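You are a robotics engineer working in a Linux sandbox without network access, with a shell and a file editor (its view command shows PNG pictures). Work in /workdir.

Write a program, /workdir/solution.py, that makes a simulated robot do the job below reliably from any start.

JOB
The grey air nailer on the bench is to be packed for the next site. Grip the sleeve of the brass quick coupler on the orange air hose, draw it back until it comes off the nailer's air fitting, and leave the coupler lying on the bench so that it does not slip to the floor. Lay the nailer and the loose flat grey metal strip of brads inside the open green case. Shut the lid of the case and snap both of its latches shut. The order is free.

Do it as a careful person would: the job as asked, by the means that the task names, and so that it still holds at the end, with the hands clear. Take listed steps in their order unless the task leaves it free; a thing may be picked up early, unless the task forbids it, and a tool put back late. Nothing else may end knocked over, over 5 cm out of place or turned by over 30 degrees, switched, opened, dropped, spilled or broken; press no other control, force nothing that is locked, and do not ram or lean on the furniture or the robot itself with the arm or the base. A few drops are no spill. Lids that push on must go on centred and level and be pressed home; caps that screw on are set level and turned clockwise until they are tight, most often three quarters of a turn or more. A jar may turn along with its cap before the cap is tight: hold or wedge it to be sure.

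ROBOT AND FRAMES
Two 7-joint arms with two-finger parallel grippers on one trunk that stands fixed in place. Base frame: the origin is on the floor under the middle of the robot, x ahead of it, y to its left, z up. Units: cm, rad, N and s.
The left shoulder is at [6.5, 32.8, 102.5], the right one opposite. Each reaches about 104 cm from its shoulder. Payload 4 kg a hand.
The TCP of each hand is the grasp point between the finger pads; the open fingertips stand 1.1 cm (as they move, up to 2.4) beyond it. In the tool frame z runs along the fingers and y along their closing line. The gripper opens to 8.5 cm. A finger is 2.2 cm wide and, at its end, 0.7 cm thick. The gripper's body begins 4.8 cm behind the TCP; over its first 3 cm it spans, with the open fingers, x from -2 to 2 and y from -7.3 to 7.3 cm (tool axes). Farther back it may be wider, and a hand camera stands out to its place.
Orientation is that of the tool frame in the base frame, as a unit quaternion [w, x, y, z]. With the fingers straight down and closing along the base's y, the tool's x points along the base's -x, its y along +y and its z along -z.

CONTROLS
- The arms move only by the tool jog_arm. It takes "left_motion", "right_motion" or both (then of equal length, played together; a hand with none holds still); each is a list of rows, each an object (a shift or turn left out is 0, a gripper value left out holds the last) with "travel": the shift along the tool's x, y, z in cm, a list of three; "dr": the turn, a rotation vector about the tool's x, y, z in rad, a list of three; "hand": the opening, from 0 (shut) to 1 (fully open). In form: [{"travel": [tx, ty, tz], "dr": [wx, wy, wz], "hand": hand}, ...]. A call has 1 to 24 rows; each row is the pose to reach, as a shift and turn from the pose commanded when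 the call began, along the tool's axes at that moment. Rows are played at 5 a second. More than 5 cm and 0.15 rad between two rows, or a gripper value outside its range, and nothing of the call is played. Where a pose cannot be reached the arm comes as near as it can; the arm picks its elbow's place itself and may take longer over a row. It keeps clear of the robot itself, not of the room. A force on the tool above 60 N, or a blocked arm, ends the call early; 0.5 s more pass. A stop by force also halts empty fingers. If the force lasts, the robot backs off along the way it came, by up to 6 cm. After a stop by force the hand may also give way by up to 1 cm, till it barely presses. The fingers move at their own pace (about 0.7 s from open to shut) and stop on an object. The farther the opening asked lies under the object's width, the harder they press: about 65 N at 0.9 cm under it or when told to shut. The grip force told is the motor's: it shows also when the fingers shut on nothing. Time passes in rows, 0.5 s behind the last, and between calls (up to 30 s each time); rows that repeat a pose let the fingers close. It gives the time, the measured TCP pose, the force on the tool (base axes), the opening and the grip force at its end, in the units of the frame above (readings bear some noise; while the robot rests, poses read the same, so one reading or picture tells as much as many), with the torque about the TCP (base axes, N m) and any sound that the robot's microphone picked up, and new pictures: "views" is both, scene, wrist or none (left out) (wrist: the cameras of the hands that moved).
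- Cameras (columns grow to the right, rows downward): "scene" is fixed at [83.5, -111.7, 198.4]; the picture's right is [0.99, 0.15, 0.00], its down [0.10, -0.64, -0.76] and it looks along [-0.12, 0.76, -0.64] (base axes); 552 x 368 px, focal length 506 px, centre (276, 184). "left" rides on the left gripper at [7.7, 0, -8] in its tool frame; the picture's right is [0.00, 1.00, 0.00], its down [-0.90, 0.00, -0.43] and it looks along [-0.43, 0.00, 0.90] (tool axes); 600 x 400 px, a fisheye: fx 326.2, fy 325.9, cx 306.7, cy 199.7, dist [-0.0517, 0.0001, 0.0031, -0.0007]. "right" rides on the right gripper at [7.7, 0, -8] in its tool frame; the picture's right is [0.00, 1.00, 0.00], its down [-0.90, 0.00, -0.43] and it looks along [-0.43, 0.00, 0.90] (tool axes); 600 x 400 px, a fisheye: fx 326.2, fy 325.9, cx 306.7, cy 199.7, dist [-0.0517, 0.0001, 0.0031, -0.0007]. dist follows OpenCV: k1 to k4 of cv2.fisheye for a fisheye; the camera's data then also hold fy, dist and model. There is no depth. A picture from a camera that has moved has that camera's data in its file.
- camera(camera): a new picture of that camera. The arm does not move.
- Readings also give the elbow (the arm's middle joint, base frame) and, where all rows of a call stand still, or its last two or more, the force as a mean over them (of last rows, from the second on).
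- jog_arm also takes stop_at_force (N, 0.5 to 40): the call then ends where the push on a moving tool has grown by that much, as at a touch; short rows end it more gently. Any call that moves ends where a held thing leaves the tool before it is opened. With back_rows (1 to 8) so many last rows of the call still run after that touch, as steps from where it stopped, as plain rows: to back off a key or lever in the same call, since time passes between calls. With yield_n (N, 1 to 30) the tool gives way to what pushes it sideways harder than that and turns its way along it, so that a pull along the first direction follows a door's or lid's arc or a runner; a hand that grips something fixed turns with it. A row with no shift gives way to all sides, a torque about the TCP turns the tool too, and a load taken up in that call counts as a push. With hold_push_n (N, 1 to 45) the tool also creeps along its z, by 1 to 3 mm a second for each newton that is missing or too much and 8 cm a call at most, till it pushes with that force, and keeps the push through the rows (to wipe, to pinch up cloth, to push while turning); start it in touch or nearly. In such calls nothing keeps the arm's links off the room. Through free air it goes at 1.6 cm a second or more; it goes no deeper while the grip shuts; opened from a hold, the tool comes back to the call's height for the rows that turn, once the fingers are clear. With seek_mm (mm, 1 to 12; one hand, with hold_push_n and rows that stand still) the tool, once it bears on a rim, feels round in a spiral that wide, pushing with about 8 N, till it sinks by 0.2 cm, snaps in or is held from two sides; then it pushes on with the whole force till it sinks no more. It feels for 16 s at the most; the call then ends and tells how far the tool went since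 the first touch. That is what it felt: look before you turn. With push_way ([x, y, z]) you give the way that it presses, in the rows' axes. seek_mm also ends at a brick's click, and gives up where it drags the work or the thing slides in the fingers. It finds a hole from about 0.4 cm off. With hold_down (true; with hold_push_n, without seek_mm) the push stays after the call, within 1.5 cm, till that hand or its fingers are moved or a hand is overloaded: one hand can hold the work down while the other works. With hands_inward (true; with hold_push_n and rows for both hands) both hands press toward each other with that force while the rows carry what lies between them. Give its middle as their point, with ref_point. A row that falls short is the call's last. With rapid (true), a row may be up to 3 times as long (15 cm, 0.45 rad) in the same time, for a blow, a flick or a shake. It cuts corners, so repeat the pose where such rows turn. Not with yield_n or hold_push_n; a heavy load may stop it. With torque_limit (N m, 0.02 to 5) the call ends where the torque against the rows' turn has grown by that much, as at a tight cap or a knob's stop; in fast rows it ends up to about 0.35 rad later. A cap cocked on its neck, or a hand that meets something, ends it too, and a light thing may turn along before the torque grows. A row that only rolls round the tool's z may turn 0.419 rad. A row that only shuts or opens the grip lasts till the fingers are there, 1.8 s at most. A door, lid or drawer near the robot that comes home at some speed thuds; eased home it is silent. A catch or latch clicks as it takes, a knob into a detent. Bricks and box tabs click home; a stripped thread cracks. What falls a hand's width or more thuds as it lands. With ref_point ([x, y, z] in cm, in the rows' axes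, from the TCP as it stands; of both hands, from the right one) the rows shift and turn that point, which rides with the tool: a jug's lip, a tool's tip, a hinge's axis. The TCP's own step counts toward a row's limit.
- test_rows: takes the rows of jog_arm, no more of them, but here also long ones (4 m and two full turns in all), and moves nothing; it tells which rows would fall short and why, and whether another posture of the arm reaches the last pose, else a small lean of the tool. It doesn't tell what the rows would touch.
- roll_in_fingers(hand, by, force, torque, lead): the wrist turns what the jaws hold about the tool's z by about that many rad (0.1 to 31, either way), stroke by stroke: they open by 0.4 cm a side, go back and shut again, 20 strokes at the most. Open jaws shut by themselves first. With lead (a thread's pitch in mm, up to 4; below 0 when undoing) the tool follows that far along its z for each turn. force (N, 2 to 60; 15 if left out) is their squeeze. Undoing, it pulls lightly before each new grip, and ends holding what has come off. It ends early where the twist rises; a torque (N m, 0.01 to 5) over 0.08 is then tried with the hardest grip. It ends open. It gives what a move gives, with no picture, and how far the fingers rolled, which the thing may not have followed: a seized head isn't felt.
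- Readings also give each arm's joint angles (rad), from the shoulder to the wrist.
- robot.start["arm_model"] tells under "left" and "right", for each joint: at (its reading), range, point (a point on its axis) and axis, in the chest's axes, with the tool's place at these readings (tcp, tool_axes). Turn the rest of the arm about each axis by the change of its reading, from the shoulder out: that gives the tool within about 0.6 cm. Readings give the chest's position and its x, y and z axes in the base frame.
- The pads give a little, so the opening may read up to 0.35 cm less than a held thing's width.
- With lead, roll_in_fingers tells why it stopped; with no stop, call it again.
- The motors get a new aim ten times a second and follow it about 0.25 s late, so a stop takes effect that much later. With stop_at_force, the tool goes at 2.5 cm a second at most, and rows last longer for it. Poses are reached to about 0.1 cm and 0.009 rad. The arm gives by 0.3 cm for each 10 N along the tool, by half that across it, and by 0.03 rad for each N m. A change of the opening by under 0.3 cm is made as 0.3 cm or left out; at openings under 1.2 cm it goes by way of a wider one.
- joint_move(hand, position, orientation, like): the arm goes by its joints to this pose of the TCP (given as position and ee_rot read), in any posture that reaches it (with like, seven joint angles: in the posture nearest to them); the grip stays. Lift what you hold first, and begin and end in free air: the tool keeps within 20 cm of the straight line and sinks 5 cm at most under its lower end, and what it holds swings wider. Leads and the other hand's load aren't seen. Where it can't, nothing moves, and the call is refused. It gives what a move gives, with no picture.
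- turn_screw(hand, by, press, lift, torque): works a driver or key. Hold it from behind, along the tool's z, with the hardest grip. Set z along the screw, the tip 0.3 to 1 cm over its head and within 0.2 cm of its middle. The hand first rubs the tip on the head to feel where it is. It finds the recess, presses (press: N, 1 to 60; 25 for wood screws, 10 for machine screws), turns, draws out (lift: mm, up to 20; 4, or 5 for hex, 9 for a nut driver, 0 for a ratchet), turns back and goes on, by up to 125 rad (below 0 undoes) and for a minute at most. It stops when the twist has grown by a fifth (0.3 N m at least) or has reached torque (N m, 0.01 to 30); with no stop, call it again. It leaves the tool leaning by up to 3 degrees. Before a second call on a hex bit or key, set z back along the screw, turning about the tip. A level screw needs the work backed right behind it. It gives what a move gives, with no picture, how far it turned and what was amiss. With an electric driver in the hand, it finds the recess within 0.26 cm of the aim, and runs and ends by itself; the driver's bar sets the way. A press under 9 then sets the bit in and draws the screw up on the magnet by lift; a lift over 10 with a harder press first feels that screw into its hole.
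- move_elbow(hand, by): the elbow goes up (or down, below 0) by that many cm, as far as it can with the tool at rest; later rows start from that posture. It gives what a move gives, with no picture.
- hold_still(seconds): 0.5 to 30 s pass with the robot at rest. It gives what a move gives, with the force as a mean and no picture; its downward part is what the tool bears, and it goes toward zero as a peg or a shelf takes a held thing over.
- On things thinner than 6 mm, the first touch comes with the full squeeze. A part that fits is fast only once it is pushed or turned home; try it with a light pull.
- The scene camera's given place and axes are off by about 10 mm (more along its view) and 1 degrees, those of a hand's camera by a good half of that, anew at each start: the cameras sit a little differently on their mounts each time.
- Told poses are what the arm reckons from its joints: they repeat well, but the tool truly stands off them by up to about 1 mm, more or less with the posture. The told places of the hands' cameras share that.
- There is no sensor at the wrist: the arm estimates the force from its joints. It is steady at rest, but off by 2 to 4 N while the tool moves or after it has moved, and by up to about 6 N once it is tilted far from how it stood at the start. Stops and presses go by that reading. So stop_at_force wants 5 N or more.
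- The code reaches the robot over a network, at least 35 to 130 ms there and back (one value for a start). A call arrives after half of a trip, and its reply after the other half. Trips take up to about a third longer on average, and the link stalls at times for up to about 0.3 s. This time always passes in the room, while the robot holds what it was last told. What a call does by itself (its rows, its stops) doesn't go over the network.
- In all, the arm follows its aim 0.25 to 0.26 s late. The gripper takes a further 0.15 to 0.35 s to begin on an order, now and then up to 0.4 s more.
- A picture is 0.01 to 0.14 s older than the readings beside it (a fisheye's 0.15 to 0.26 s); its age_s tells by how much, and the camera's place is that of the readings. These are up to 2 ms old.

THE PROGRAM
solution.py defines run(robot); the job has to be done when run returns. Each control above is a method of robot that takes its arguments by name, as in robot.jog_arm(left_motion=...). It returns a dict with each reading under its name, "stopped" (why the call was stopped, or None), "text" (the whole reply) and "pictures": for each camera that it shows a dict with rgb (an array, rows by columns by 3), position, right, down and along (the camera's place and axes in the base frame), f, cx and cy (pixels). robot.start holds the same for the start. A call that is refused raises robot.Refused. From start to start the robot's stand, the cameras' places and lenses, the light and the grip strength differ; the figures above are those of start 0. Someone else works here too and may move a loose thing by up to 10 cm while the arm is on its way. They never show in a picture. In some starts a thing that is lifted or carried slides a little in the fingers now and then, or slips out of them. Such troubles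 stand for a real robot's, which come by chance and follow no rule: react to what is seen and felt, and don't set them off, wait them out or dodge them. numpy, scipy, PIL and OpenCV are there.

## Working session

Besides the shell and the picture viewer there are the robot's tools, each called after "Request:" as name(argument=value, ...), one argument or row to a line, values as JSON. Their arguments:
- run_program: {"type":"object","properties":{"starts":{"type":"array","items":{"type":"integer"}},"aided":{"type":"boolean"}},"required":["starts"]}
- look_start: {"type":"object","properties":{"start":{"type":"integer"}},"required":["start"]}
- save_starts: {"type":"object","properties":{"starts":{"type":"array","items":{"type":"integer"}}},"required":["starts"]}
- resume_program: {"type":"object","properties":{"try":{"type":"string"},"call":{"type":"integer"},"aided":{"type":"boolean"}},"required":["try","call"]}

Start 0 reads:
clock: 0.0
left_position: [37.38, 33.53, 112.93]
left_ee_rot: [0.0, -0.001, 1.0, 0.0]
left_force: [0.0, 0.0, 0.0]
left_torque: [0.0, 0.0, 0.0]
left_width: 8.53
left_gripper_force: 0.1
left_joint angles: [1.941, -0.623, 1.131, 1.618, 0.571, 1.78, 2.379]
left_elbow: [15.62, 55.1, 137.0]
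right_position: [37.38, -33.57, 112.94]
right_ee_rot: [0.001, 0.001, 1.0, 0.0]
right_force: [0.0, 0.0, 0.0]
right_torque: [0.0, 0.0, 0.0]
right_width: 8.53
right_gripper_force: 0.2
right_joint angles: [2.007, -0.698, 1.075, 1.618, 0.628, 1.841, 2.283]
right_elbow: [17.99, -56.8, 135.1]
chest position: [0.01, 0.0, 102.47]
chest axes: [[1.0, 0.0, 0.0], [0.0, 1.0, 0.0], [0.0, 0.0, 1.0]]
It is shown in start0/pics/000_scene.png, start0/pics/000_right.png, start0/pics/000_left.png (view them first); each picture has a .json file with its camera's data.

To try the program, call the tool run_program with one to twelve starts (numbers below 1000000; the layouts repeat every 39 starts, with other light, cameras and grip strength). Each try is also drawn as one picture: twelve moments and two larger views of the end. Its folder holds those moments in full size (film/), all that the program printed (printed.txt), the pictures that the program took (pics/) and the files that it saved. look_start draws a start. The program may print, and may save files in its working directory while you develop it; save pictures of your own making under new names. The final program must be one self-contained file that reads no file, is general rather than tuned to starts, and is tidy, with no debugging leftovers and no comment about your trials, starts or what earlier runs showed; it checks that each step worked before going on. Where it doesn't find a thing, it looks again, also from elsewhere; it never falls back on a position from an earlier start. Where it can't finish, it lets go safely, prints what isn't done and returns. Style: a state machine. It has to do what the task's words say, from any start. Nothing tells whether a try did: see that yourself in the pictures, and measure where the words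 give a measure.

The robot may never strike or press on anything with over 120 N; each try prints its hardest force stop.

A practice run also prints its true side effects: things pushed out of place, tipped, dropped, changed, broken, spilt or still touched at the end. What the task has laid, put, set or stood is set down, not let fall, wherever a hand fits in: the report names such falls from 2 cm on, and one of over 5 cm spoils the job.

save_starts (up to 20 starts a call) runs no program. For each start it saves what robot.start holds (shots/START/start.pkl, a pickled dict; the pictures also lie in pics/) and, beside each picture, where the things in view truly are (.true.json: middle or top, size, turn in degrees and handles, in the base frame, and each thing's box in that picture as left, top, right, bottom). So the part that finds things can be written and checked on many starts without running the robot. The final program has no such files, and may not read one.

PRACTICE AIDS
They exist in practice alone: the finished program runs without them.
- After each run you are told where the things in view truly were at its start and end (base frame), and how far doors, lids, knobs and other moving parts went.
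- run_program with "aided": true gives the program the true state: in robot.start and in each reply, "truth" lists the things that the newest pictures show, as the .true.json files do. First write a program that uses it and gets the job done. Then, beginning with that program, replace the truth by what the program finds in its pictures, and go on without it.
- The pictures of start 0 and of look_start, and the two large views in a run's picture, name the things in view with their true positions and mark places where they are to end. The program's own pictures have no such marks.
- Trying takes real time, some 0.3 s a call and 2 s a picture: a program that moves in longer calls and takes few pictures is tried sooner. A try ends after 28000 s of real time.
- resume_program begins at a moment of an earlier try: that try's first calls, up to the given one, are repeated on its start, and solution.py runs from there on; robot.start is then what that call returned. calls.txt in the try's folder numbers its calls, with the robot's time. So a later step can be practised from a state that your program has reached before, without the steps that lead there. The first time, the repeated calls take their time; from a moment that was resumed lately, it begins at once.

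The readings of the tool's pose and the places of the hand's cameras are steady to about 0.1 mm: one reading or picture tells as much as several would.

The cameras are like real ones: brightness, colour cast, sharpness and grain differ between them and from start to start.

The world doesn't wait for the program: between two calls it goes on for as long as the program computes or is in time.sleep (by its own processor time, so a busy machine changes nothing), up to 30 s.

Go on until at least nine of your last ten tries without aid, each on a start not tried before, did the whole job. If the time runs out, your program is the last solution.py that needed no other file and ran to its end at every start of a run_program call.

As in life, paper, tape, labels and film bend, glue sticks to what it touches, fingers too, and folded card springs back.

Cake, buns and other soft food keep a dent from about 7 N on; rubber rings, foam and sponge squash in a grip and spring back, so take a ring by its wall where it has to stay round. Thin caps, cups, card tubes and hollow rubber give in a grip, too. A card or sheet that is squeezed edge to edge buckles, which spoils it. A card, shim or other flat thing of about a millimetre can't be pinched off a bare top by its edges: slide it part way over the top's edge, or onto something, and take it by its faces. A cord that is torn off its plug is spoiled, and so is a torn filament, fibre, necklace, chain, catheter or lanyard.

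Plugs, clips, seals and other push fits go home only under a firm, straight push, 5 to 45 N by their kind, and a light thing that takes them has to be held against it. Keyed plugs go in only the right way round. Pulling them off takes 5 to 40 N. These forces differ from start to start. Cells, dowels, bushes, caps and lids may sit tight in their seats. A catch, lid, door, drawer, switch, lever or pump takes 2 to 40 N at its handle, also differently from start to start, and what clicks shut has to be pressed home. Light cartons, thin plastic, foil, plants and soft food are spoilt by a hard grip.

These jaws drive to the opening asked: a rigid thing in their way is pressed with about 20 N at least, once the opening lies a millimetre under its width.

```bash
cd /workdir; ls -laR . | head -50; cat start0/pics/*.json; nproc; free -g; python3 -c "import cv2, numpy, scipy; print(cv2.__version__, numpy.__version__, scipy.__version__)"; pip list 2>/dev/null
```

```text
.:
total 16
drwxr-xr-x  4 agent agent 4096 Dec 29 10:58 .
drwxr-xr-x 22 root  root  4096 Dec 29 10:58 ..
drwxr-xr-x  2 agent agent 4096 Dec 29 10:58 pics
drwxr-xr-x  3 agent agent 4096 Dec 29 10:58 start0

./pics:
total 8
drwxr-xr-x 2 agent agent 4096 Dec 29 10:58 .
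drwxr-xr-x 4 agent agent 4096 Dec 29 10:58 ..

./start0:
total 12
drwxr-xr-x 3 agent agent 4096 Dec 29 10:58 .
drwxr-xr-x 4 agent agent 4096 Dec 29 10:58 ..
drwxr-xr-x 2 agent agent 4096 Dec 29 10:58 pics

./start0/pics:
total 964
drwxr-xr-x 2 agent agent   4096 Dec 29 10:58 .
drwxr-xr-x 3 agent agent   4096 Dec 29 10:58 ..
-rw-r--r-- 1 agent agent    272 Jan  1  1970 000_left.json
-rw-r--r-- 1 agent agent 299191 Jan  1  1970 000_left.png
-rw-r--r-- 1 agent agent    272 Jan  1  1970 000_right.json
-rw-r--r-- 1 agent agent 337982 Jan  1  1970 000_right.png
-rw-r--r-- 1 agent agent    193 Jan  1  1970 000_scene.json
-rw-r--r-- 1 agent agent 320246 Jan  1  1970 000_scene.png
{"position": [29.75, 33.51, 120.88], "right": [-0.0026, 1.0, -0.0018], "down": [0.9027, 0.0031, 0.4304], "along": [0.4304, -0.0005, -0.9027], "f": 326.2, "cx": 306.7, "cy": 199.7, "fy": 325.9, "dist": [-0.0517, 0.0001, 0.0031, -0.0007], "model": "fisheye", "age_s": 0.233}{"position": [29.74, -33.5, 120.92], "right": [-0.0001, 1.0, -0.0009], "down": [0.9026, 0.0004, 0.4307], "along": [0.4307, -0.0008, -0.9026], "f": 326.2, "cx": 306.7, "cy": 199.7, "fy": 325.9, "dist": [-0.0517, 0.0001, 0.0031, -0.0007], "model": "fisheye", "age_s": 0.207}{"position": [83.5, -111.7, 198.4], "right": [0.9886, 0.1506, 0.0], "down": [0.097, -0.6371, -0.7646], "along": [-0.1151, 0.7559, -0.6445], "f": 505.5, "cx": 276.0, "cy": 184.0, "age_s": 0.028}2
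               total        used        free      shared  buff/cache   available
Mem:               3           0           3           0           0           3
Swap:              0           0           0
4.12.0 2.3.5 1.16.1
```

View /workdir/start0/pics/000_scene.png

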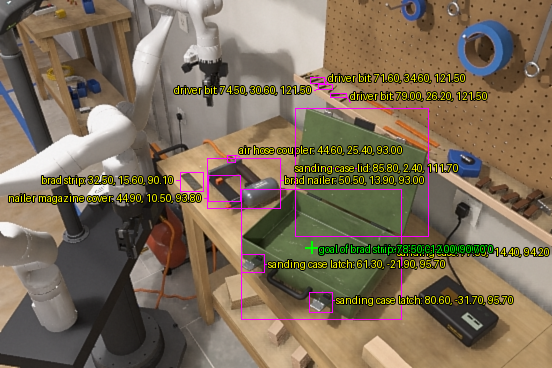

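View /workdir/start0/pics/000_right.png

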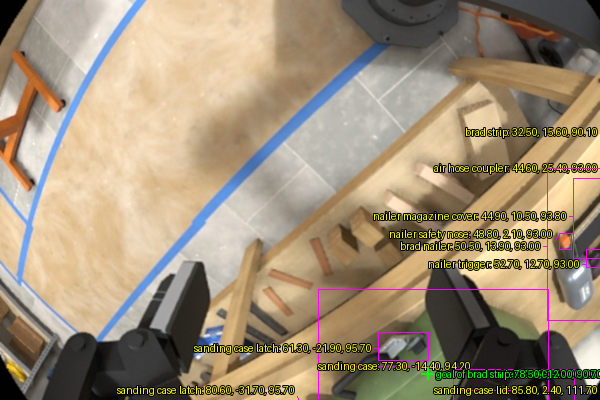

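View /workdir/start0/pics/000_left.png

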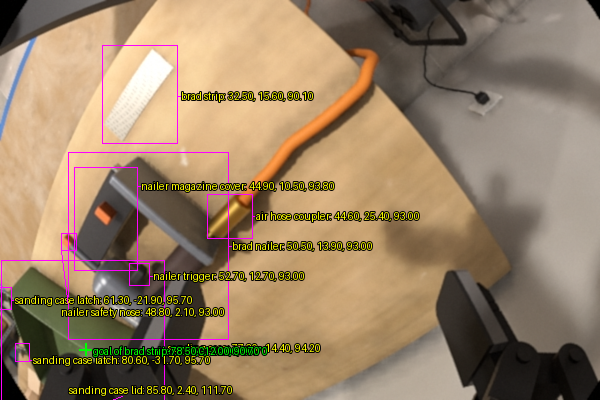

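Request:
save_starts(
  starts=[0,1,2,3,4,5,6,7,8,9,10,11,12,13,14,15,16,17,18,19],
)

```text
shots/0: start.pkl, pics/000_scene.true.json, pics/000_right.true.json, pics/000_left.true.json
shots/1: start.pkl, pics/000_scene.true.json, pics/000_right.true.json, pics/000_left.true.json
shots/2: start.pkl, pics/000_scene.true.json, pics/000_right.true.json, pics/000_left.true.json
shots/3: start.pkl, pics/000_scene.true.json, pics/000_right.true.json, pics/000_left.true.json
shots/4: start.pkl, pics/000_scene.true.json, pics/000_right.true.json, pics/000_left.true.json
shots/5: start.pkl, pics/000_scene.true.json, pics/000_right.true.json, pics/000_left.true.json
shots/6: start.pkl, pics/000_scene.true.json, pics/000_right.true.json, pics/000_left.true.json
shots/7: start.pkl, pics/000_scene.true.json, pics/000_right.true.json, pics/000_left.true.json
shots/8: start.pkl, pics/000_scene.true.json, pics/000_right.true.json, pics/000_left.true.json
shots/9: start.pkl, pics/000_scene.true.json, pics/000_right.true.json, pics/000_left.true.json
shots/10: start.pkl, pics/000_scene.true.json, pics/000_right.true.json, pics/000_left.true.json
shots/11: start.pkl, pics/000_scene.true.json, pics/000_right.true.json, pics/000_left.true.json
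shots/12: start.pkl, pics/000_scene.true.json, pics/000_right.true.json, pics/000_left.true.json
shots/13: start.pkl, pics/000_scene.true.json, pics/000_right.true.json, pics/000_left.true.json
shots/14: start.pkl, pics/000_scene.true.json, pics/000_right.true.json, pics/000_left.true.json
shots/15: start.pkl, pics/000_scene.true.json, pics/000_right.true.json, pics/000_left.true.json
shots/16: start.pkl, pics/000_scene.true.json, pics/000_right.true.json, pics/000_left.true.json
shots/17: start.pkl, pics/000_scene.true.json, pics/000_right.true.json, pics/000_left.true.json
shots/18: start.pkl, pics/000_scene.true.json, pics/000_right.true.json, pics/000_left.true.json
shots/19: start.pkl, pics/000_scene.true.json, pics/000_right.true.json, pics/000_left.true.json
```

Request:
save_starts(
  starts=[20,21,22,23,24,25,26,27,28,29,30,31,32,33,34,35,36,37,38,39],
)

```text
shots/20: start.pkl, pics/000_scene.true.json, pics/000_right.true.json, pics/000_left.true.json
shots/21: start.pkl, pics/000_scene.true.json, pics/000_right.true.json, pics/000_left.true.json
shots/22: start.pkl, pics/000_scene.true.json, pics/000_right.true.json, pics/000_left.true.json
shots/23: start.pkl, pics/000_scene.true.json, pics/000_right.true.json, pics/000_left.true.json
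shots/24: start.pkl, pics/000_scene.true.json, pics/000_right.true.json, pics/000_left.true.json
shots/25: start.pkl, pics/000_scene.true.json, pics/000_right.true.json, pics/000_left.true.json
shots/26: start.pkl, pics/000_scene.true.json, pics/000_right.true.json, pics/000_left.true.json
shots/27: start.pkl, pics/000_scene.true.json, pics/000_right.true.json, pics/000_left.true.json
shots/28: start.pkl, pics/000_scene.true.json, pics/000_right.true.json, pics/000_left.true.json
shots/29: start.pkl, pics/000_scene.true.json, pics/000_right.true.json, pics/000_left.true.json
shots/30: start.pkl, pics/000_scene.true.json, pics/000_right.true.json, pics/000_left.true.json
shots/31: start.pkl, pics/000_scene.true.json, pics/000_right.true.json, pics/000_left.true.json
shots/32: start.pkl, pics/000_scene.true.json, pics/000_right.true.json, pics/000_left.true.json
shots/33: start.pkl, pics/000_scene.true.json, pics/000_right.true.json, pics/000_left.true.json
shots/34: start.pkl, pics/000_scene.true.json, pics/000_right.true.json, pics/000_left.true.json
shots/35: start.pkl, pics/000_scene.true.json, pics/000_right.true.json, pics/000_left.true.json
shots/36: start.pkl, pics/000_scene.true.json, pics/000_right.true.json, pics/000_left.true.json
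shots/37: start.pkl, pics/000_scene.true.json, pics/000_right.true.json, pics/000_left.true.json
shots/38: start.pkl, pics/000_scene.true.json, pics/000_right.true.json, pics/000_left.true.json
shots/39: start.pkl, pics/000_scene.true.json, pics/000_right.true.json, pics/000_left.true.json
```

```bash
cd /workdir; ls -R shots/0; cat shots/0/pics/000_scene.true.json; echo; cat shots/0/pics/000_left.true.json; python3 -c "
import pickle
d=pickle.load(open('shots/0/start.pkl','rb'))
for k,v in d.items():
    if k=='pictures':
        for c,p in v.items(): print(c,{a:(b if a!='rgb' else b.shape) for a,b in p.items()})
    else: print(k,':',v)
"
```

```text
shots/0:
pics
start.pkl

shots/0/pics:
000_left.json
000_left.png
000_left.true.json
000_right.json
000_right.png
000_right.true.json
000_scene.json
000_scene.png
000_scene.true.json
{"time_s": 0.0, "things": [{"name": "air hose coupler", "centre": [44.6, 25.4, 93.0], "size": [2.2, 2.1, 4.5], "yaw": -135.0, "tilt": 90, "foot_top_z": [92.0, 94.0], "box": [227, 155, 235, 162]}, {"name": "brad nailer", "centre": [50.5, 13.9, 93.0], "size": [18.0, 6.0, 20.2], "yaw": -135.0, "tilt": 90, "foot_top_z": [90.0, 96.0], "handles": [[51.3, 18.7, 93.0]], "box": [207, 158, 280, 208]}, {"name": "sanding case", "centre": [77.3, -14.4, 94.2], "size": [36.0, 31.3, 8.5], "yaw": -27.0, "tilt": 0, "foot_top_z": [90.0, 98.5], "box": [241, 189, 401, 319]}, {"name": "brad strip", "centre": [32.5, 15.6, 90.1], "size": [10.0, 3.2, 0.2], "yaw": 135.0, "tilt": 0, "foot_top_z": [90.0, 90.2], "box": [180, 172, 203, 191]}, {"name": "sanding case lid", "centre": [85.8, 2.4, 111.7], "handles": [[87.1, 4.8, 125.7]], "moves": "turns", "axis": [-0.89, 0.45, 0.0], "pivot": [84.5, -0.2, 98.6], "now": 100.0, "shut_open": [0.0, 100.0], "box": [295, 108, 428, 236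]}, {"name": "sanding case latch", "centre": [61.3, -21.9, 95.7], "handles": [[60.3, -23.9, 96.4]], "moves": "turns", "axis": [0.89, -0.45, 0.0], "pivot": [62.6, -19.3, 95.5], "now": 70.0, "shut_open": [0.0, 70.0], "box": [241, 254, 264, 272]}, {"name": "sanding case latch", "centre": [80.6, -31.7, 95.7], "handles": [[79.6, -33.7, 96.4]], "moves": "turns", "axis": [0.89, -0.45, 0.0], "pivot": [81.9, -29.1, 95.5], "now": 70.0, "shut_open": [0.0, 70.0], "box": [309, 292, 332, 312]}, {"name": "nailer magazine cover", "centre": [44.9, 10.5, 93.8], "handles": [[43.6, 11.9, 94.7]], "moves": "slides", "axis": [-0.71, 0.71, 0.0], "now": 0.0, "shut_open": [0.0, 12.5], "box": [208, 175, 240, 201]}, {"name": "nailer trigger", "centre": [52.7, 12.7, 93.0], "handles": [[52.2, 12.2, 93.0]], "moves": "slides", "axis": [0.71, 0.71, 0.0], "now": -0.0, "shut_open": [0.0, 0.7]}, {"name": "driver bit", "centre": [71.6, 34.6, 121.5], "size": [5.0, 0.8, 0.7], "yaw": 43.0, "tilt": 0, "foot_top_z": [121.2, 121.9], "box": [310, 77, 324, 83]}, {"name": "driver bit", "centre": [74.5, 30.6, 121.5], "size": [5.0, 0.8, 0.7], "yaw": 42.0, "tilt": 0, "foot_top_z": [121.2, 121.9], "box": [318, 84, 332, 89]}, {"name": "nailer safety nose", "centre": [48.8, 2.1, 93.0], "moves": "slides", "axis": [0.71, 0.71, 0.0], "now": -0.0, "shut_open": [0.0, 0.7]}, {"name": "driver bit", "centre": [79.0, 26.2, 121.5], "size": [5.0, 0.8, 0.7], "yaw": 21.0, "tilt": 0, "foot_top_z": [121.2, 121.9], "box": [330, 93, 346, 97]}]}
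{"time_s": 0.0, "things": [{"name": "air hose coupler", "centre": [44.6, 25.4, 93.0], "size": [2.2, 2.1, 4.5], "yaw": -135.0, "tilt": 90, "foot_top_z": [92.0, 94.0], "box": [207, 194, 252, 238]}, {"name": "brad nailer", "centre": [50.5, 13.9, 93.0], "size": [18.0, 6.0, 20.2], "yaw": -135.0, "tilt": 90, "foot_top_z": [90.0, 96.0], "handles": [[51.3, 18.7, 93.0]], "box": [68, 152, 228, 339]}, {"name": "sanding case", "centre": [77.3, -14.4, 94.2], "size": [36.0, 31.3, 8.5], "yaw": -27.0, "tilt": 0, "foot_top_z": [90.0, 98.5], "box": [1, 260, 164, 442]}, {"name": "brad strip", "centre": [32.5, 15.6, 90.1], "size": [10.0, 3.2, 0.2], "yaw": 135.0, "tilt": 0, "foot_top_z": [90.0, 90.2], "box": [102, 45, 177, 143]}, {"name": "sanding case lid", "centre": [85.8, 2.4, 111.7], "handles": [[87.1, 4.8, 125.7]], "moves": "turns", "axis": [-0.89, 0.45, 0.0], "pivot": [84.5, -0.2, 98.6], "now": 100.0, "shut_open": [0.0, 100.0], "box": [69, 415, 176, 529]}, {"name": "sanding case latch", "centre": [61.3, -21.9, 95.7], "handles": [[60.3, -23.9, 96.4]], "moves": "turns", "axis": [0.89, -0.45, 0.0], "pivot": [62.6, -19.3, 95.5], "now": 70.0, "shut_open": [0.0, 70.0], "box": [-6, 287, 11, 309]}, {"name": "sanding case latch", "centre": [80.6, -31.7, 95.7], "handles": [[79.6, -33.7, 96.4]], "moves": "turns", "axis": [0.89, -0.45, 0.0], "pivot": [81.9, -29.1, 95.5], "now": 70.0, "shut_open": [0.0, 70.0], "box": [15, 343, 29, 361]}, {"name": "nailer magazine cover", "centre": [44.9, 10.5, 93.8], "handles": [[43.6, 11.9, 94.7]], "moves": "slides", "axis": [-0.71, 0.71, 0.0], "now": 0.0, "shut_open": [0.0, 12.5], "box": [74, 167, 137, 270]}, {"name": "nailer trigger", "centre": [52.7, 12.7, 93.0], "handles": [[52.2, 12.2, 93.0]], "moves": "slides", "axis": [0.71, 0.71, 0.0], "now": -0.0, "shut_open":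 [0.0, 0.7], "box": [129, 263, 149, 285]}, {"name": "driver bit", "centre": [71.6, 34.6, 121.5], "size": [5.0, 0.8, 0.7], "yaw": 43.0, "tilt": 0, "foot_top_z": [121.2, 121.9]}, {"name": "driver bit", "centre": [74.5, 30.6, 121.5], "size": [5.0, 0.8, 0.7], "yaw": 42.0, "tilt": 0, "foot_top_z": [121.2, 121.9]}, {"name": "nailer safety nose", "centre": [48.8, 2.1, 93.0], "moves": "slides", "axis": [0.71, 0.71, 0.0], "now": -0.0, "shut_open": [0.0, 0.7], "box": [61, 233, 76, 250]}, {"name": "driver bit", "centre": [79.0, 26.2, 121.5], "size": [5.0, 0.8, 0.7], "yaw": 21.0, "tilt": 0, "foot_top_z": [121.2, 121.9]}]}stopped : None
text : clock: 0.0
left_position: [37.38, 33.53, 112.93]
left_ee_rot: [0.0, -0.001, 1.0, 0.0]
left_force: [0.0, 0.0, 0.0]
left_torque: [0.0, 0.0, 0.0]
left_width: 8.53
left_gripper_force: 0.1
left_joint angles: [1.941, -0.623, 1.131, 1.618, 0.571, 1.78, 2.379]
left_elbow: [15.62, 55.1, 137.0]
right_position: [37.38, -33.57, 112.94]
right_ee_rot: [0.001, 0.001, 1.0, 0.0]
right_force: [0.0, 0.0, 0.0]
right_torque: [0.0, 0.0, 0.0]
right_width: 8.53
right_gripper_force: 0.2
right_joint angles: [2.007, -0.698, 1.075, 1.618, 0.628, 1.841, 2.283]
right_elbow: [17.99, -56.8, 135.1]
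chest position: [0.01, 0.0, 102.47]
chest axes: [[1.0, 0.0, 0.0], [0.0, 1.0, 0.0], [0.0, 0.0, 1.0]]
clock : 0.0
left_position : [37.38, 33.53, 112.93]
left_ee_rot : [0.0, -0.001, 1.0, 0.0]
left_force : [0.0, 0.0, 0.0]
left_torque : [0.0, 0.0, 0.0]
left_width : 8.53
left_gripper_force : 0.1
left_joint angles : [1.941, -0.623, 1.131, 1.618, 0.571, 1.78, 2.379]
left_elbow : [15.62, 55.1, 137.0]
right_position : [37.38, -33.57, 112.94]
right_ee_rot : [0.001, 0.001, 1.0, 0.0]
right_force : [0.0, 0.0, 0.0]
right_torque : [0.0, 0.0, 0.0]
right_width : 8.53
right_gripper_force : 0.2
right_joint angles : [2.007, -0.698, 1.075, 1.618, 0.628, 1.841, 2.283]
right_elbow : [17.99, -56.8, 135.1]
chest position : [0.01, 0.0, 102.47]
chest axes : [[1.0, 0.0, 0.0], [0.0, 1.0, 0.0], [0.0, 0.0, 1.0]]
scene {'position': array([  83.5, -111.7,  198.4]), 'right': array([0.9886, 0.1506, 0.    ]), 'down': array([ 0.097 , -0.6371, -0.7646]), 'along': array([-0.1151,  0.7559, -0.6445]), 'f': 505.5, 'cx': 276.0, 'cy': 184.0, 'age_s': 0.028, 'rgb': (368, 552, 3)}
right {'position': array([ 29.74, -33.5 , 120.92]), 'right': array([-1.e-04,  1.e+00, -9.e-04]), 'down': array([9.026e-01, 4.000e-04, 4.307e-01]), 'along': array([ 4.307e-01, -8.000e-04, -9.026e-01]), 'f': 326.2, 'cx': 306.7, 'cy': 199.7, 'fy': 325.9, 'dist': array([-0.0517,  0.0001,  0.0031, -0.0007]), 'model': 'fisheye', 'age_s': 0.207, 'rgb': (400, 600, 3)}
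left {'position': array([ 29.75,  33.51, 120.88]), 'right': array([-0.0026,  1.    , -0.0018]), 'down': array([0.9027, 0.0031, 0.4304]), 'along': array([ 4.304e-01, -5.000e-04, -9.027e-01]), 'f': 326.2, 'cx': 306.7, 'cy': 199.7, 'fy': 325.9, 'dist': array([-0.0517,  0.0001,  0.0031, -0.0007]), 'model': 'fisheye', 'age_s': 0.233, 'rgb': (400, 600, 3)}
arm_model : {'left': {'at': [1.9415, -0.62343, 1.13097, 1.61879, 0.57107, 1.78111, 2.37801], 'range': [[-3.05433, 3.05433], [-2.19911, 2.19911], [-3.05433, 3.05433], [0.03491, 2.53073], [-3.05433, 3.05433], [-2.04204, 2.04204], [-3.05433, 3.05433]], 'point': [[6.0, 33.0, -12.84], [6.5, 32.81, 0.0], [11.54, 44.02, 17.08], [15.57, 55.14, 34.5], [29.89, 40.72, 39.2], [37.37, 33.56, 41.41], [37.37, 33.54, 24.67]], 'axis': [[0.0, 0.0, -1.0], [0.9321, -0.3622, 0.0], [0.2115, 0.5442, 0.8118], [0.6629, 0.5305, -0.5283], [0.7072, -0.6753, 0.2094], [0.6906, 0.7233, 0.0002], [0.0006, -0.0003, -1.0]], 'slides': [False, False, False, False, False, False, False], 'tcp': [37.38, 33.53, 10.46], 'tool_axes': [[-1.0, -0.0013, -0.0006], [-0.0013, 1.0, -0.0003], [0.0006, -0.0003, -1.0]]}, 'right': {'at': [2.00713, -0.69848, 1.07547, 1.61844, 0.62832, 1.84202, 2.28237], 'range': [[-3.05433, 3.05433], [-2.19911, 2.19911], [-3.05433, 3.05433], [0.03491, 2.53073], [-3.05433, 3.05433], [-2.04204, 2.04204], [-3.05433, 3.05433]], 'point': [[6.0, -33.0, -12.84], [6.49, -32.77, 0.0], [12.78, -44.76, 16.11], [18.04, -56.76, 32.58], [30.72, -41.32, 38.55], [37.37, -33.58, 41.4], [37.38, -33.57, 24.65]], 'axis': [[0.0, 0.0, 1.0], [-0.9063, -0.4227, 0.0], [-0.2718, 0.5828, -0.7658], [-0.7156, 0.4097, 0.5658], [-0.6298, -0.7287, -0.2689], [-0.7565, 0.654, -0.0005], [-0.001, -0.0004, 1.0]], 'slides': [False, False, False, False, False, False, False], 'tcp': [37.39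, -33.56, 10.45], 'tool_axes': [[-1.0, 0.0013, -0.001], [0.0013, 1.0, 0.0004], [0.001, 0.0004, -1.0]]}}
```

```bash
cd /workdir; mkdir -p dev view; cat > dev/summ.py <<'E'
import json,pickle,numpy as np
for s in range(40):
    T={}
    for c in ['scene','left','right']:
        for t in json.load(open(f'shots/{s}/pics/000_{c}.true.json'))['things']:
            T.setdefault(t['name'],[])
            if not any(u['centre']==t['centre'] for u in T[t['name']]): T[t['name']].append(t)
    d=pickle.load(open(f'shots/{s}/start.pkl','rb'))
    g=lambda n:T.get(n,[{}])[0]
    print(s,'cpl',g('air hose coupler').get('centre'),'nail',g('brad nailer').get('centre'),g('brad nailer').get('yaw'),g('brad nailer').get('tilt'),g('brad nailer').get('size'),'case',g('sanding case').get('centre'),g('sanding case').get('yaw'),g('sanding case').get('size'),'strip',g('brad strip').get('centre'),g('brad strip').get('yaw'),g('brad strip').get('size'))
    print('     ',d['left_position'],d['right_position'],d['chest position'],d['pictures']['scene']['position'],d['pictures']['scene']['f'],d['pictures']['scene']['rgb'].shape,d['pictures']['left']['f'],[k for k in T if not k.startswith(('sanding','nailer','brad','air'))])
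E
python3 dev/summ.py
python3 - <<'E'
from PIL import Image,ImageDraw
for k in range(4):
    W=Image.new('RGB',(552*3,368*4))
    for i in range(10):
        s=k*10+i
        im=Image.open(f'/workdir/shots/{s}/pics/000_scene.png'); ImageDraw.Draw(im).text((5,5),str(s),fill='red')
        W.paste(im,(552*(i%3),368*(i//3)))
    W.save(f'/workdir/view/sc{k}.png')
E
```

```text
0 cpl [44.6, 25.4, 93.0] nail [50.5, 13.9, 93.0] -135.0 90 [18.0, 6.0, 20.2] case [77.3, -14.4, 94.2] -27.0 [36.0, 31.3, 8.5] strip [32.5, 15.6, 90.1] 135.0 [10.0, 3.2, 0.2]
      [37.38, 33.53, 112.93] [37.38, -33.57, 112.94] [0.01, 0.0, 102.47] [  83.5 -111.7  198.4] 505.5 (368, 552, 3) 326.2 ['driver bit']
1 cpl [44.5, -8.5, 93.0] nail [40.5, -20.9, 93.0] -180.0 90 [18.0, 6.0, 20.2] case [39.5, -59.8, 94.2] -72.0 [36.0, 31.3, 8.5] strip [29.0, -7.0, 90.1] 90.0 [10.0, 3.2, 0.2]
      [37.34, 33.46, 112.91] [37.35, -33.52, 112.91] [0.02, 0.01, 102.48] [ -40.88 -122.42  194.18] 505.5 (368, 552, 3) 326.2 ['driver bit', 'carpenter pencil']
2 cpl [41.0, 21.9, 93.0] nail [46.9, 10.3, 93.0] -135.0 90 [18.0, 6.0, 20.2] case [73.7, -17.9, 94.2] -27.0 [36.0, 31.3, 8.5] strip [29.0, 12.0, 90.1] 135.0 [10.0, 3.2, 0.2]
      [37.33, 33.52, 112.94] [49.87, -33.53, 112.92] [-0.0, -0.0, 102.47] [104.57 -95.74 202.99] 505.5 (368, 552, 3) 326.2 ['driver bit']
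3 cpl [44.6, 25.4, 93.0] nail [50.5, 13.9, 93.0] -135.0 90 [18.0, 6.0, 20.2] case [77.3, -14.4, 94.2] -27.0 [36.0, 31.3, 8.5] strip [32.5, 15.6, 90.1] 135.0 [10.0, 3.2, 0.2]
      [37.45, 33.5, 112.98] [37.38, -33.53, 112.91] [0.02, -0.0, 102.48] [126.83 -35.71 181.28] 353.3 (368, 552, 3) 326.2 ['driver bit']
4 cpl [44.5, -8.5, 93.0] nail [40.5, -20.9, 93.0] -180.0 90 [18.0, 6.0, 20.2] case [39.5, -59.8, 94.2] -72.0 [36.0, 31.3, 8.5] strip [29.0, -7.0, 90.1] 90.0 [10.0, 3.2, 0.2]
      [37.35, 33.54, 112.97] [37.4, -33.5, 112.93] [0.0, -0.0, 102.49] [-23.74 -82.11 191.7 ] 505.5 (368, 552, 3) 326.2 ['driver bit']
5 cpl [41.0, 21.9, 93.0] nail [46.9, 10.3, 93.0] -135.0 90 [18.0, 6.0, 20.2] case [73.7, -17.9, 94.2] -27.0 [36.0, 31.3, 8.5] strip [29.0, 12.0, 90.1] 135.0 [10.0, 3.2, 0.2]
      [37.43, 33.54, 112.98] [37.46, -33.56, 112.9] [-0.01, -0.0, 102.48] [ 98.78 -42.81 199.28] 343.4 (368, 552, 3) 326.2 ['driver bit']
6 cpl [44.6, 25.4, 93.0] nail [50.5, 13.9, 93.0] -135.0 90 [18.0, 6.0, 20.2] case [77.3, -14.4, 94.2] -27.0 [36.0, 31.3, 8.5] strip [32.5, 15.6, 90.1] 135.0 [10.0, 3.2, 0.2]
      [37.42, 33.53, 112.93] [49.91, -33.49, 112.91] [-0.0, 0.01, 102.49] [116.65 -27.88 193.  ] 334.6 (368, 552, 3) 326.2 ['driver bit']
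7 cpl [44.5, -8.5, 93.0] nail [40.5, -20.9, 93.0] -180.0 90 [18.0, 6.0, 20.2] case [39.5, -59.8, 94.2] -72.0 [36.0, 31.3, 8.5] strip [29.0, -7.0, 90.1] 90.0 [10.0, 3.2, 0.2]
      [37.34, 33.57, 112.96] [37.34, -33.5, 112.93] [0.02, 0.01, 102.49] [  -9.74 -140.76  192.24] 505.5 (368, 552, 3) 326.2 ['driver bit', 'carpenter pencil']
8 cpl [41.0, 21.9, 93.0] nail [46.9, 10.3, 93.0] -135.0 90 [18.0, 6.0, 20.2] case [73.7, -17.9, 94.2] -27.0 [36.0, 31.3, 8.5] strip [29.0, 12.0, 90.1] 135.0 [10.0, 3.2, 0.2]
      [37.28, 33.56, 112.94] [49.87, -33.52, 112.89] [0.01, -0.01, 102.48] [110.34 -75.91 217.04] 505.5 (368, 552, 3) 326.2 ['driver bit']
9 cpl [44.6, 25.4, 93.0] nail [50.5, 13.9, 93.0] -135.0 90 [18.0, 6.0, 20.2] case [77.3, -14.4, 94.2] -27.0 [36.0, 31.3, 8.5] strip [32.5, 15.6, 90.1] 135.0 [10.0, 3.2, 0.2]
      [37.4, 33.5, 112.93] [37.35, -33.49, 112.91] [-0.01, 0.01, 102.48] [ 73.77 -92.22 166.75] 482.9 (368, 552, 3) 326.2 ['driver bit']
10 cpl [44.5, -8.5, 93.0] nail [40.5, -20.9, 93.0] -180.0 90 [18.0, 6.0, 20.2] case [39.5, -59.8, 94.2] -72.0 [36.0, 31.3, 8.5] strip [29.0, -7.0, 90.1] 90.0 [10.0, 3.2, 0.2]
      [37.36, 33.59, 112.92] [37.32, -33.59, 112.9] [0.01, 0.01, 102.47] [-45.27 -99.9  213.07] 505.5 (368, 552, 3) 326.2 ['carpenter pencil']
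11 cpl [41.0, 21.9, 93.0] nail [46.9, 10.3, 93.0] -135.0 90 [18.0, 6.0, 20.2] case [73.7, -17.9, 94.2] -27.0 [36.0, 31.3, 8.5] strip [29.0, 12.0, 90.1] 135.0 [10.0, 3.2, 0.2]
      [37.35, 33.54, 112.94] [37.38, -33.52, 112.94] [0.0, -0.0, 102.47] [108.95 -43.99 191.74] 344.5 (368, 552, 3) 326.2 ['driver bit']
12 cpl [44.6, 25.4, 93.0] nail [50.5, 13.9, 93.0] -135.0 90 [18.0, 6.0, 20.2] case [77.3, -14.4, 94.2] -27.0 [36.0, 31.3, 8.5] strip [32.5, 15.6, 90.1] 135.0 [10.0, 3.2, 0.2]
      [37.33, 33.53, 112.91] [37.38, -33.57, 112.91] [-0.01, 0.0, 102.49] [105.92 -47.65 194.02] 360.4 (368, 552, 3) 326.2 ['driver bit']
13 cpl [44.5, -8.5, 93.0] nail [40.5, -20.9, 93.0] -180.0 90 [18.0, 6.0, 20.2] case [39.5, -59.8, 94.2] -72.0 [36.0, 31.3, 8.5] strip [29.0, -7.0, 90.1] 90.0 [10.0, 3.2, 0.2]
      [37.4, 33.57, 112.9] [37.36, -33.56, 112.87] [-0.02, 0.01, 102.47] [-37.48 -91.03 225.07] 505.5 (368, 552, 3) 326.2 ['driver bit', 'carpenter pencil']
14 cpl [41.0, 21.9, 93.0] nail [46.9, 10.3, 93.0] -135.0 90 [18.0, 6.0, 20.2] case [73.7, -17.9, 94.2] -27.0 [36.0, 31.3, 8.5] strip [29.0, 12.0, 90.1] 135.0 [10.0, 3.2, 0.2]
      [37.37, 33.52, 112.9] [49.89, -33.51, 112.93] [0.02, 0.0, 102.5] [ 92.91 -63.18 188.35] 414.1 (368, 552, 3) 326.2 ['driver bit']
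15 cpl [44.5, -8.5, 93.0] nail [40.5, -20.9, 93.0] -180.0 90 [18.0, 6.0, 20.2] case [39.5, -59.8, 94.2] -72.0 [36.0, 31.3, 8.5] strip [29.0, -7.0, 90.1] 90.0 [10.0, 3.2, 0.2]
      [37.33, 33.53, 112.89] [37.42, -33.56, 112.95] [0.01, -0.01, 102.48] [  36.28 -132.82  213.54] 505.5 (368, 552, 3) 326.2 ['driver bit']
16 cpl [41.0, 21.9, 93.0] nail [46.9, 10.3, 93.0] -135.0 90 [18.0, 6.0, 20.2] case [73.7, -17.9, 94.2] -27.0 [36.0, 31.3, 8.5] strip [29.0, 12.0, 90.1] 135.0 [10.0, 3.2, 0.2]
      [37.36, 33.56, 112.93] [37.4, -33.62, 112.9] [0.02, 0.01, 102.48] [120.95 -85.06 204.15] 505.5 (368, 552, 3) 326.2 ['driver bit']
17 cpl [44.5, -8.5, 93.0] nail [40.5, -20.9, 93.0] -180.0 90 [18.0, 6.0, 20.2] case [39.5, -59.8, 94.2] -72.0 [36.0, 31.3, 8.5] strip [29.0, -7.0, 90.1] 90.0 [10.0, 3.2, 0.2]
      [37.37, 33.56, 112.95] [37.35, -33.62, 112.94] [-0.01, -0.0, 102.48] [-45.8  -20.68 194.02] 505.5 (368, 552, 3) 326.2 ['driver bit', 'carpenter pencil']
18 cpl [41.0, 21.9, 93.0] nail [46.9, 10.3, 93.0] -135.0 90 [18.0, 6.0, 20.2] case [73.7, -17.9, 94.2] -27.0 [36.0, 31.3, 8.5] strip [29.0, 12.0, 90.1] 135.0 [10.0, 3.2, 0.2]
      [37.38, 33.52, 112.94] [49.86, -33.54, 112.97] [-0.01, -0.0, 102.48] [107.32 -53.47 185.92] 368.0 (368, 552, 3) 326.2 ['driver bit']
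19 cpl [44.5, -8.5, 93.0] nail [40.5, -20.9, 93.0] -180.0 90 [18.0, 6.0, 20.2] case [39.5, -59.8, 94.2] -72.0 [36.0, 31.3, 8.5] strip [29.0, -7.0, 90.1] 90.0 [10.0, 3.2, 0.2]
      [37.31, 33.49, 112.92] [37.39, -33.54, 112.93] [-0.0, -0.0, 102.49] [-38.5  -91.75 223.93] 505.5 (368, 552, 3) 326.2 ['driver bit', 'carpenter pencil']
20 cpl [41.0, 21.9, 93.0] nail [46.9, 10.3, 93.0] -135.0 90 [18.0, 6.0, 20.2] case [73.7, -17.9, 94.2] -27.0 [36.0, 31.3, 8.5] strip [29.0, 12.0, 90.1] 135.0 [10.0, 3.2, 0.2]
      [37.34, 33.56, 112.95] [37.37, -33.55, 112.9] [-0.01, 0.0, 102.48] [ 82.79 -88.84 167.17] 459.7 (368, 552, 3) 326.2 ['driver bit']
21 cpl [44.5, -8.5, 93.0] nail [40.5, -20.9, 93.0] -180.0 90 [18.0, 6.0, 20.2] case [39.5, -59.8, 94.2] -72.0 [36.0, 31.3, 8.5] strip [29.0, -7.0, 90.1] 90.0 [10.0, 3.2, 0.2]
      [37.38, 33.53, 112.93] [37.33, -33.54, 112.91] [0.01, -0.0, 102.48] [-39.35 -84.03 227.9 ] 505.5 (368, 552, 3) 326.2 ['driver bit', 'carpenter pencil']
22 cpl [41.0, 21.9, 93.0] nail [46.9, 10.3, 93.0] -135.0 90 [18.0, 6.0, 20.2] case [73.7, -17.9, 94.2] -27.0 [36.0, 31.3, 8.5] strip [29.0, 12.0, 90.1] 135.0 [10.0, 3.2, 0.2]
      [37.35, 33.51, 112.91] [49.91, -33.53, 112.93] [0.01, 0.0, 102.48] [127.87 -88.57 192.17] 505.5 (368, 552, 3) 326.2 ['driver bit']
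23 cpl [44.5, -8.5, 93.0] nail [40.5, -20.9, 93.0] -180.0 90 [18.0, 6.0, 20.2] case [39.5, -59.8, 94.2] -72.0 [36.0, 31.3, 8.5] strip [29.0, -7.0, 90.1] 90.0 [10.0, 3.2, 0.2]
      [37.31, 33.52, 112.9] [37.35, -33.55, 112.9] [-0.02, -0.02, 102.46] [ -20.33 -104.6   170.02] 482.9 (368, 552, 3) 326.2 ['driver bit']
24 cpl [41.0, 21.9, 93.0] nail [46.9, 10.3, 93.0] -135.0 90 [18.0, 6.0, 20.2] case [73.7, -17.9, 94.2] -27.0 [36.0, 31.3, 8.5] strip [29.0, 12.0, 90.1] 135.0 [10.0, 3.2, 0.2]
      [37.35, 33.51, 112.94] [37.38, -33.59, 112.96] [0.01, 0.0, 102.49] [ 80.27 -97.27 215.06] 505.5 (368, 552, 3) 326.2 ['driver bit']
25 cpl [44.5, -8.5, 93.0] nail [40.5, -20.9, 93.0] -180.0 90 [18.0, 6.0, 20.2] case [39.5, -59.8, 94.2] -72.0 [36.0, 31.3, 8.5] strip [29.0, -7.0, 90.1] 90.0 [10.0, 3.2, 0.2]
      [37.41, 33.49, 112.92] [37.36, -33.53, 112.91] [0.0, 0.0, 102.48] [-81.15 -33.55 206.14] 505.5 (368, 552, 3) 326.2 ['carpenter pencil']
26 cpl [41.0, 21.9, 93.0] nail [46.9, 10.3, 93.0] -135.0 90 [18.0, 6.0, 20.2] case [73.7, -17.9, 94.2] -27.0 [36.0, 31.3, 8.5] strip [29.0, 12.0, 90.1] 135.0 [10.0, 3.2, 0.2]
      [37.34, 33.51, 112.96] [49.88, -33.55, 112.96] [-0.01, -0.01, 102.48] [111.11 -43.5  189.12] 345.6 (368, 552, 3) 326.2 ['driver bit']
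27 cpl [41.0, 21.9, 93.0] nail [46.9, 10.3, 93.0] -135.0 90 [18.0, 6.0, 20.2] case [73.7, -17.9, 94.2] -27.0 [36.0, 31.3, 8.5] strip [29.0, 12.0, 90.1] 135.0 [10.0, 3.2, 0.2]
      [37.43, 33.59, 112.93] [37.31, -33.54, 112.9] [-0.0, 0.02, 102.47] [ 85.94 -55.15 199.39] 399.9 (368, 552, 3) 326.2 ['driver bit']
28 cpl [41.0, 21.9, 93.0] nail [46.9, 10.3, 93.0] -135.0 90 [18.0, 6.0, 20.2] case [73.7, -17.9, 94.2] -27.0 [36.0, 31.3, 8.5] strip [29.0, 12.0, 90.1] 135.0 [10.0, 3.2, 0.2]
      [37.41, 33.51, 112.94] [37.4, -33.57, 112.91] [0.0, 0.02, 102.49] [108.8  -61.82 179.58] 391.9 (368, 552, 3) 326.2 ['driver bit']
29 cpl [41.0, 21.9, 93.0] nail [46.9, 10.3, 93.0] -135.0 90 [18.0, 6.0, 20.2] case [73.7, -17.9, 94.2] -27.0 [36.0, 31.3, 8.5] strip [29.0, 12.0, 90.1] 135.0 [10.0, 3.2, 0.2]
      [37.33, 33.46, 112.93] [49.88, -33.54, 112.96] [-0.01, 0.0, 102.48] [ 93.36 -51.17 196.57] 387.7 (368, 552, 3) 326.2 ['driver bit']
30 cpl [41.0, 21.9, 93.0] nail [46.9, 10.3, 93.0] -135.0 90 [18.0, 6.0, 20.2] case [73.7, -17.9, 94.2] -27.0 [36.0, 31.3, 8.5] strip [29.0, 12.0, 90.1] 135.0 [10.0, 3.2, 0.2]
      [37.36, 33.49, 112.96] [49.89, -33.58, 112.91] [-0.01, 0.0, 102.48] [ 85.66 -66.15 189.61] 428.4 (368, 552, 3) 326.2 ['driver bit']
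31 cpl [41.0, 21.9, 93.0] nail [46.9, 10.3, 93.0] -135.0 90 [18.0, 6.0, 20.2] case [73.7, -17.9, 94.2] -27.0 [36.0, 31.3, 8.5] strip [29.0, 12.0, 90.1] 135.0 [10.0, 3.2, 0.2]
      [37.39, 33.54, 112.89] [37.39, -33.55, 112.91] [-0.01, -0.01, 102.47] [ 92.37 -84.75 166.64] 452.0 (368, 552, 3) 326.2 ['driver bit']
32 cpl [41.0, 21.9, 93.0] nail [46.9, 10.3, 93.0] -135.0 90 [18.0, 6.0, 20.2] case [73.7, -17.9, 94.2] -27.0 [36.0, 31.3, 8.5] strip [29.0, 12.0, 90.1] 135.0 [10.0, 3.2, 0.2]
      [37.35, 33.64, 112.89] [37.37, -33.54, 112.91] [-0.0, 0.0, 102.49] [ 99.75 -49.8  195.16] 359.0 (368, 552, 3) 326.2 ['driver bit']
33 cpl [41.0, 21.9, 93.0] nail [46.9, 10.3, 93.0] -135.0 90 [18.0, 6.0, 20.2] case [73.7, -17.9, 94.2] -27.0 [36.0, 31.3, 8.5] strip [29.0, 12.0, 90.1] 135.0 [10.0, 3.2, 0.2]
      [37.4, 33.52, 112.93] [37.41, -33.55, 112.97] [0.0, -0.0, 102.48] [132.29 -49.74 218.08] 459.7 (368, 552, 3) 326.2 ['driver bit']
34 cpl [41.0, 21.9, 93.0] nail [46.9, 10.3, 93.0] -135.0 90 [18.0, 6.0, 20.2] case [73.7, -17.9, 94.2] -27.0 [36.0, 31.3, 8.5] strip [29.0, 12.0, 90.1] 135.0 [10.0, 3.2, 0.2]
      [37.28, 33.53, 112.88] [37.39, -33.57, 112.91] [0.01, 0.0, 102.49] [111.95 -63.13 175.16] 399.1 (368, 552, 3) 326.2 ['driver bit']
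35 cpl [41.0, 21.9, 93.0] nail [46.9, 10.3, 93.0] -135.0 90 [18.0, 6.0, 20.2] case [73.7, -17.9, 94.2] -27.0 [36.0, 31.3, 8.5] strip [29.0, 12.0, 90.1] 135.0 [10.0, 3.2, 0.2]
      [37.34, 33.54, 112.92] [37.39, -33.53, 112.92] [-0.01, -0.02, 102.48] [104.93 -73.07 171.41] 447.8 (368, 552, 3) 326.2 ['driver bit']
36 cpl [41.0, 21.9, 93.0] nail [46.9, 10.3, 93.0] -135.0 90 [18.0, 6.0, 20.2] case [73.7, -17.9, 94.2] -27.0 [36.0, 31.3, 8.5] strip [29.0, 12.0, 90.1] 135.0 [10.0, 3.2, 0.2]
      [37.35, 33.53, 112.94] [49.84, -33.58, 112.92] [-0.01, 0.01, 102.48] [ 95.41 -52.16 194.86] 384.5 (368, 552, 3) 326.2 ['driver bit']
37 cpl [41.0, 21.9, 93.0] nail [46.9, 10.3, 93.0] -135.0 90 [18.0, 6.0, 20.2] case [73.7, -17.9, 94.2] -27.0 [36.0, 31.3, 8.5] strip [29.0, 12.0, 90.1] 135.0 [10.0, 3.2, 0.2]
      [37.35, 33.54, 112.89] [37.33, -33.57, 112.93] [0.0, -0.01, 102.49] [118.03 -85.58 205.99] 505.5 (368, 552, 3) 326.2 ['driver bit']
38 cpl [41.0, 21.9, 93.0] nail [46.9, 10.3, 93.0] -135.0 90 [18.0, 6.0, 20.2] case [73.7, -17.9, 94.2] -27.0 [36.0, 31.3, 8.5] strip [29.0, 12.0, 90.1] 135.0 [10.0, 3.2, 0.2]
      [37.34, 33.54, 112.92] [37.37, -33.54, 112.93] [-0.0, 0.01, 102.46] [ 81.96 -76.11 184.38] 458.7 (368, 552, 3) 326.2 ['driver bit']
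39 cpl [44.6, 25.4, 93.0] nail [50.5, 13.9, 93.0] -135.0 90 [18.0, 6.0, 20.2] case [77.3, -14.4, 94.2] -27.0 [36.0, 31.3, 8.5] strip [32.5, 15.6, 90.1] 135.0 [10.0, 3.2, 0.2]
      [37.37, 33.54, 112.93] [37.37, -33.55, 112.92] [0.01, 0.01, 102.48] [ 67.78 -78.31 187.47] 505.5 (368, 552, 3) 326.2 ['driver bit']
```

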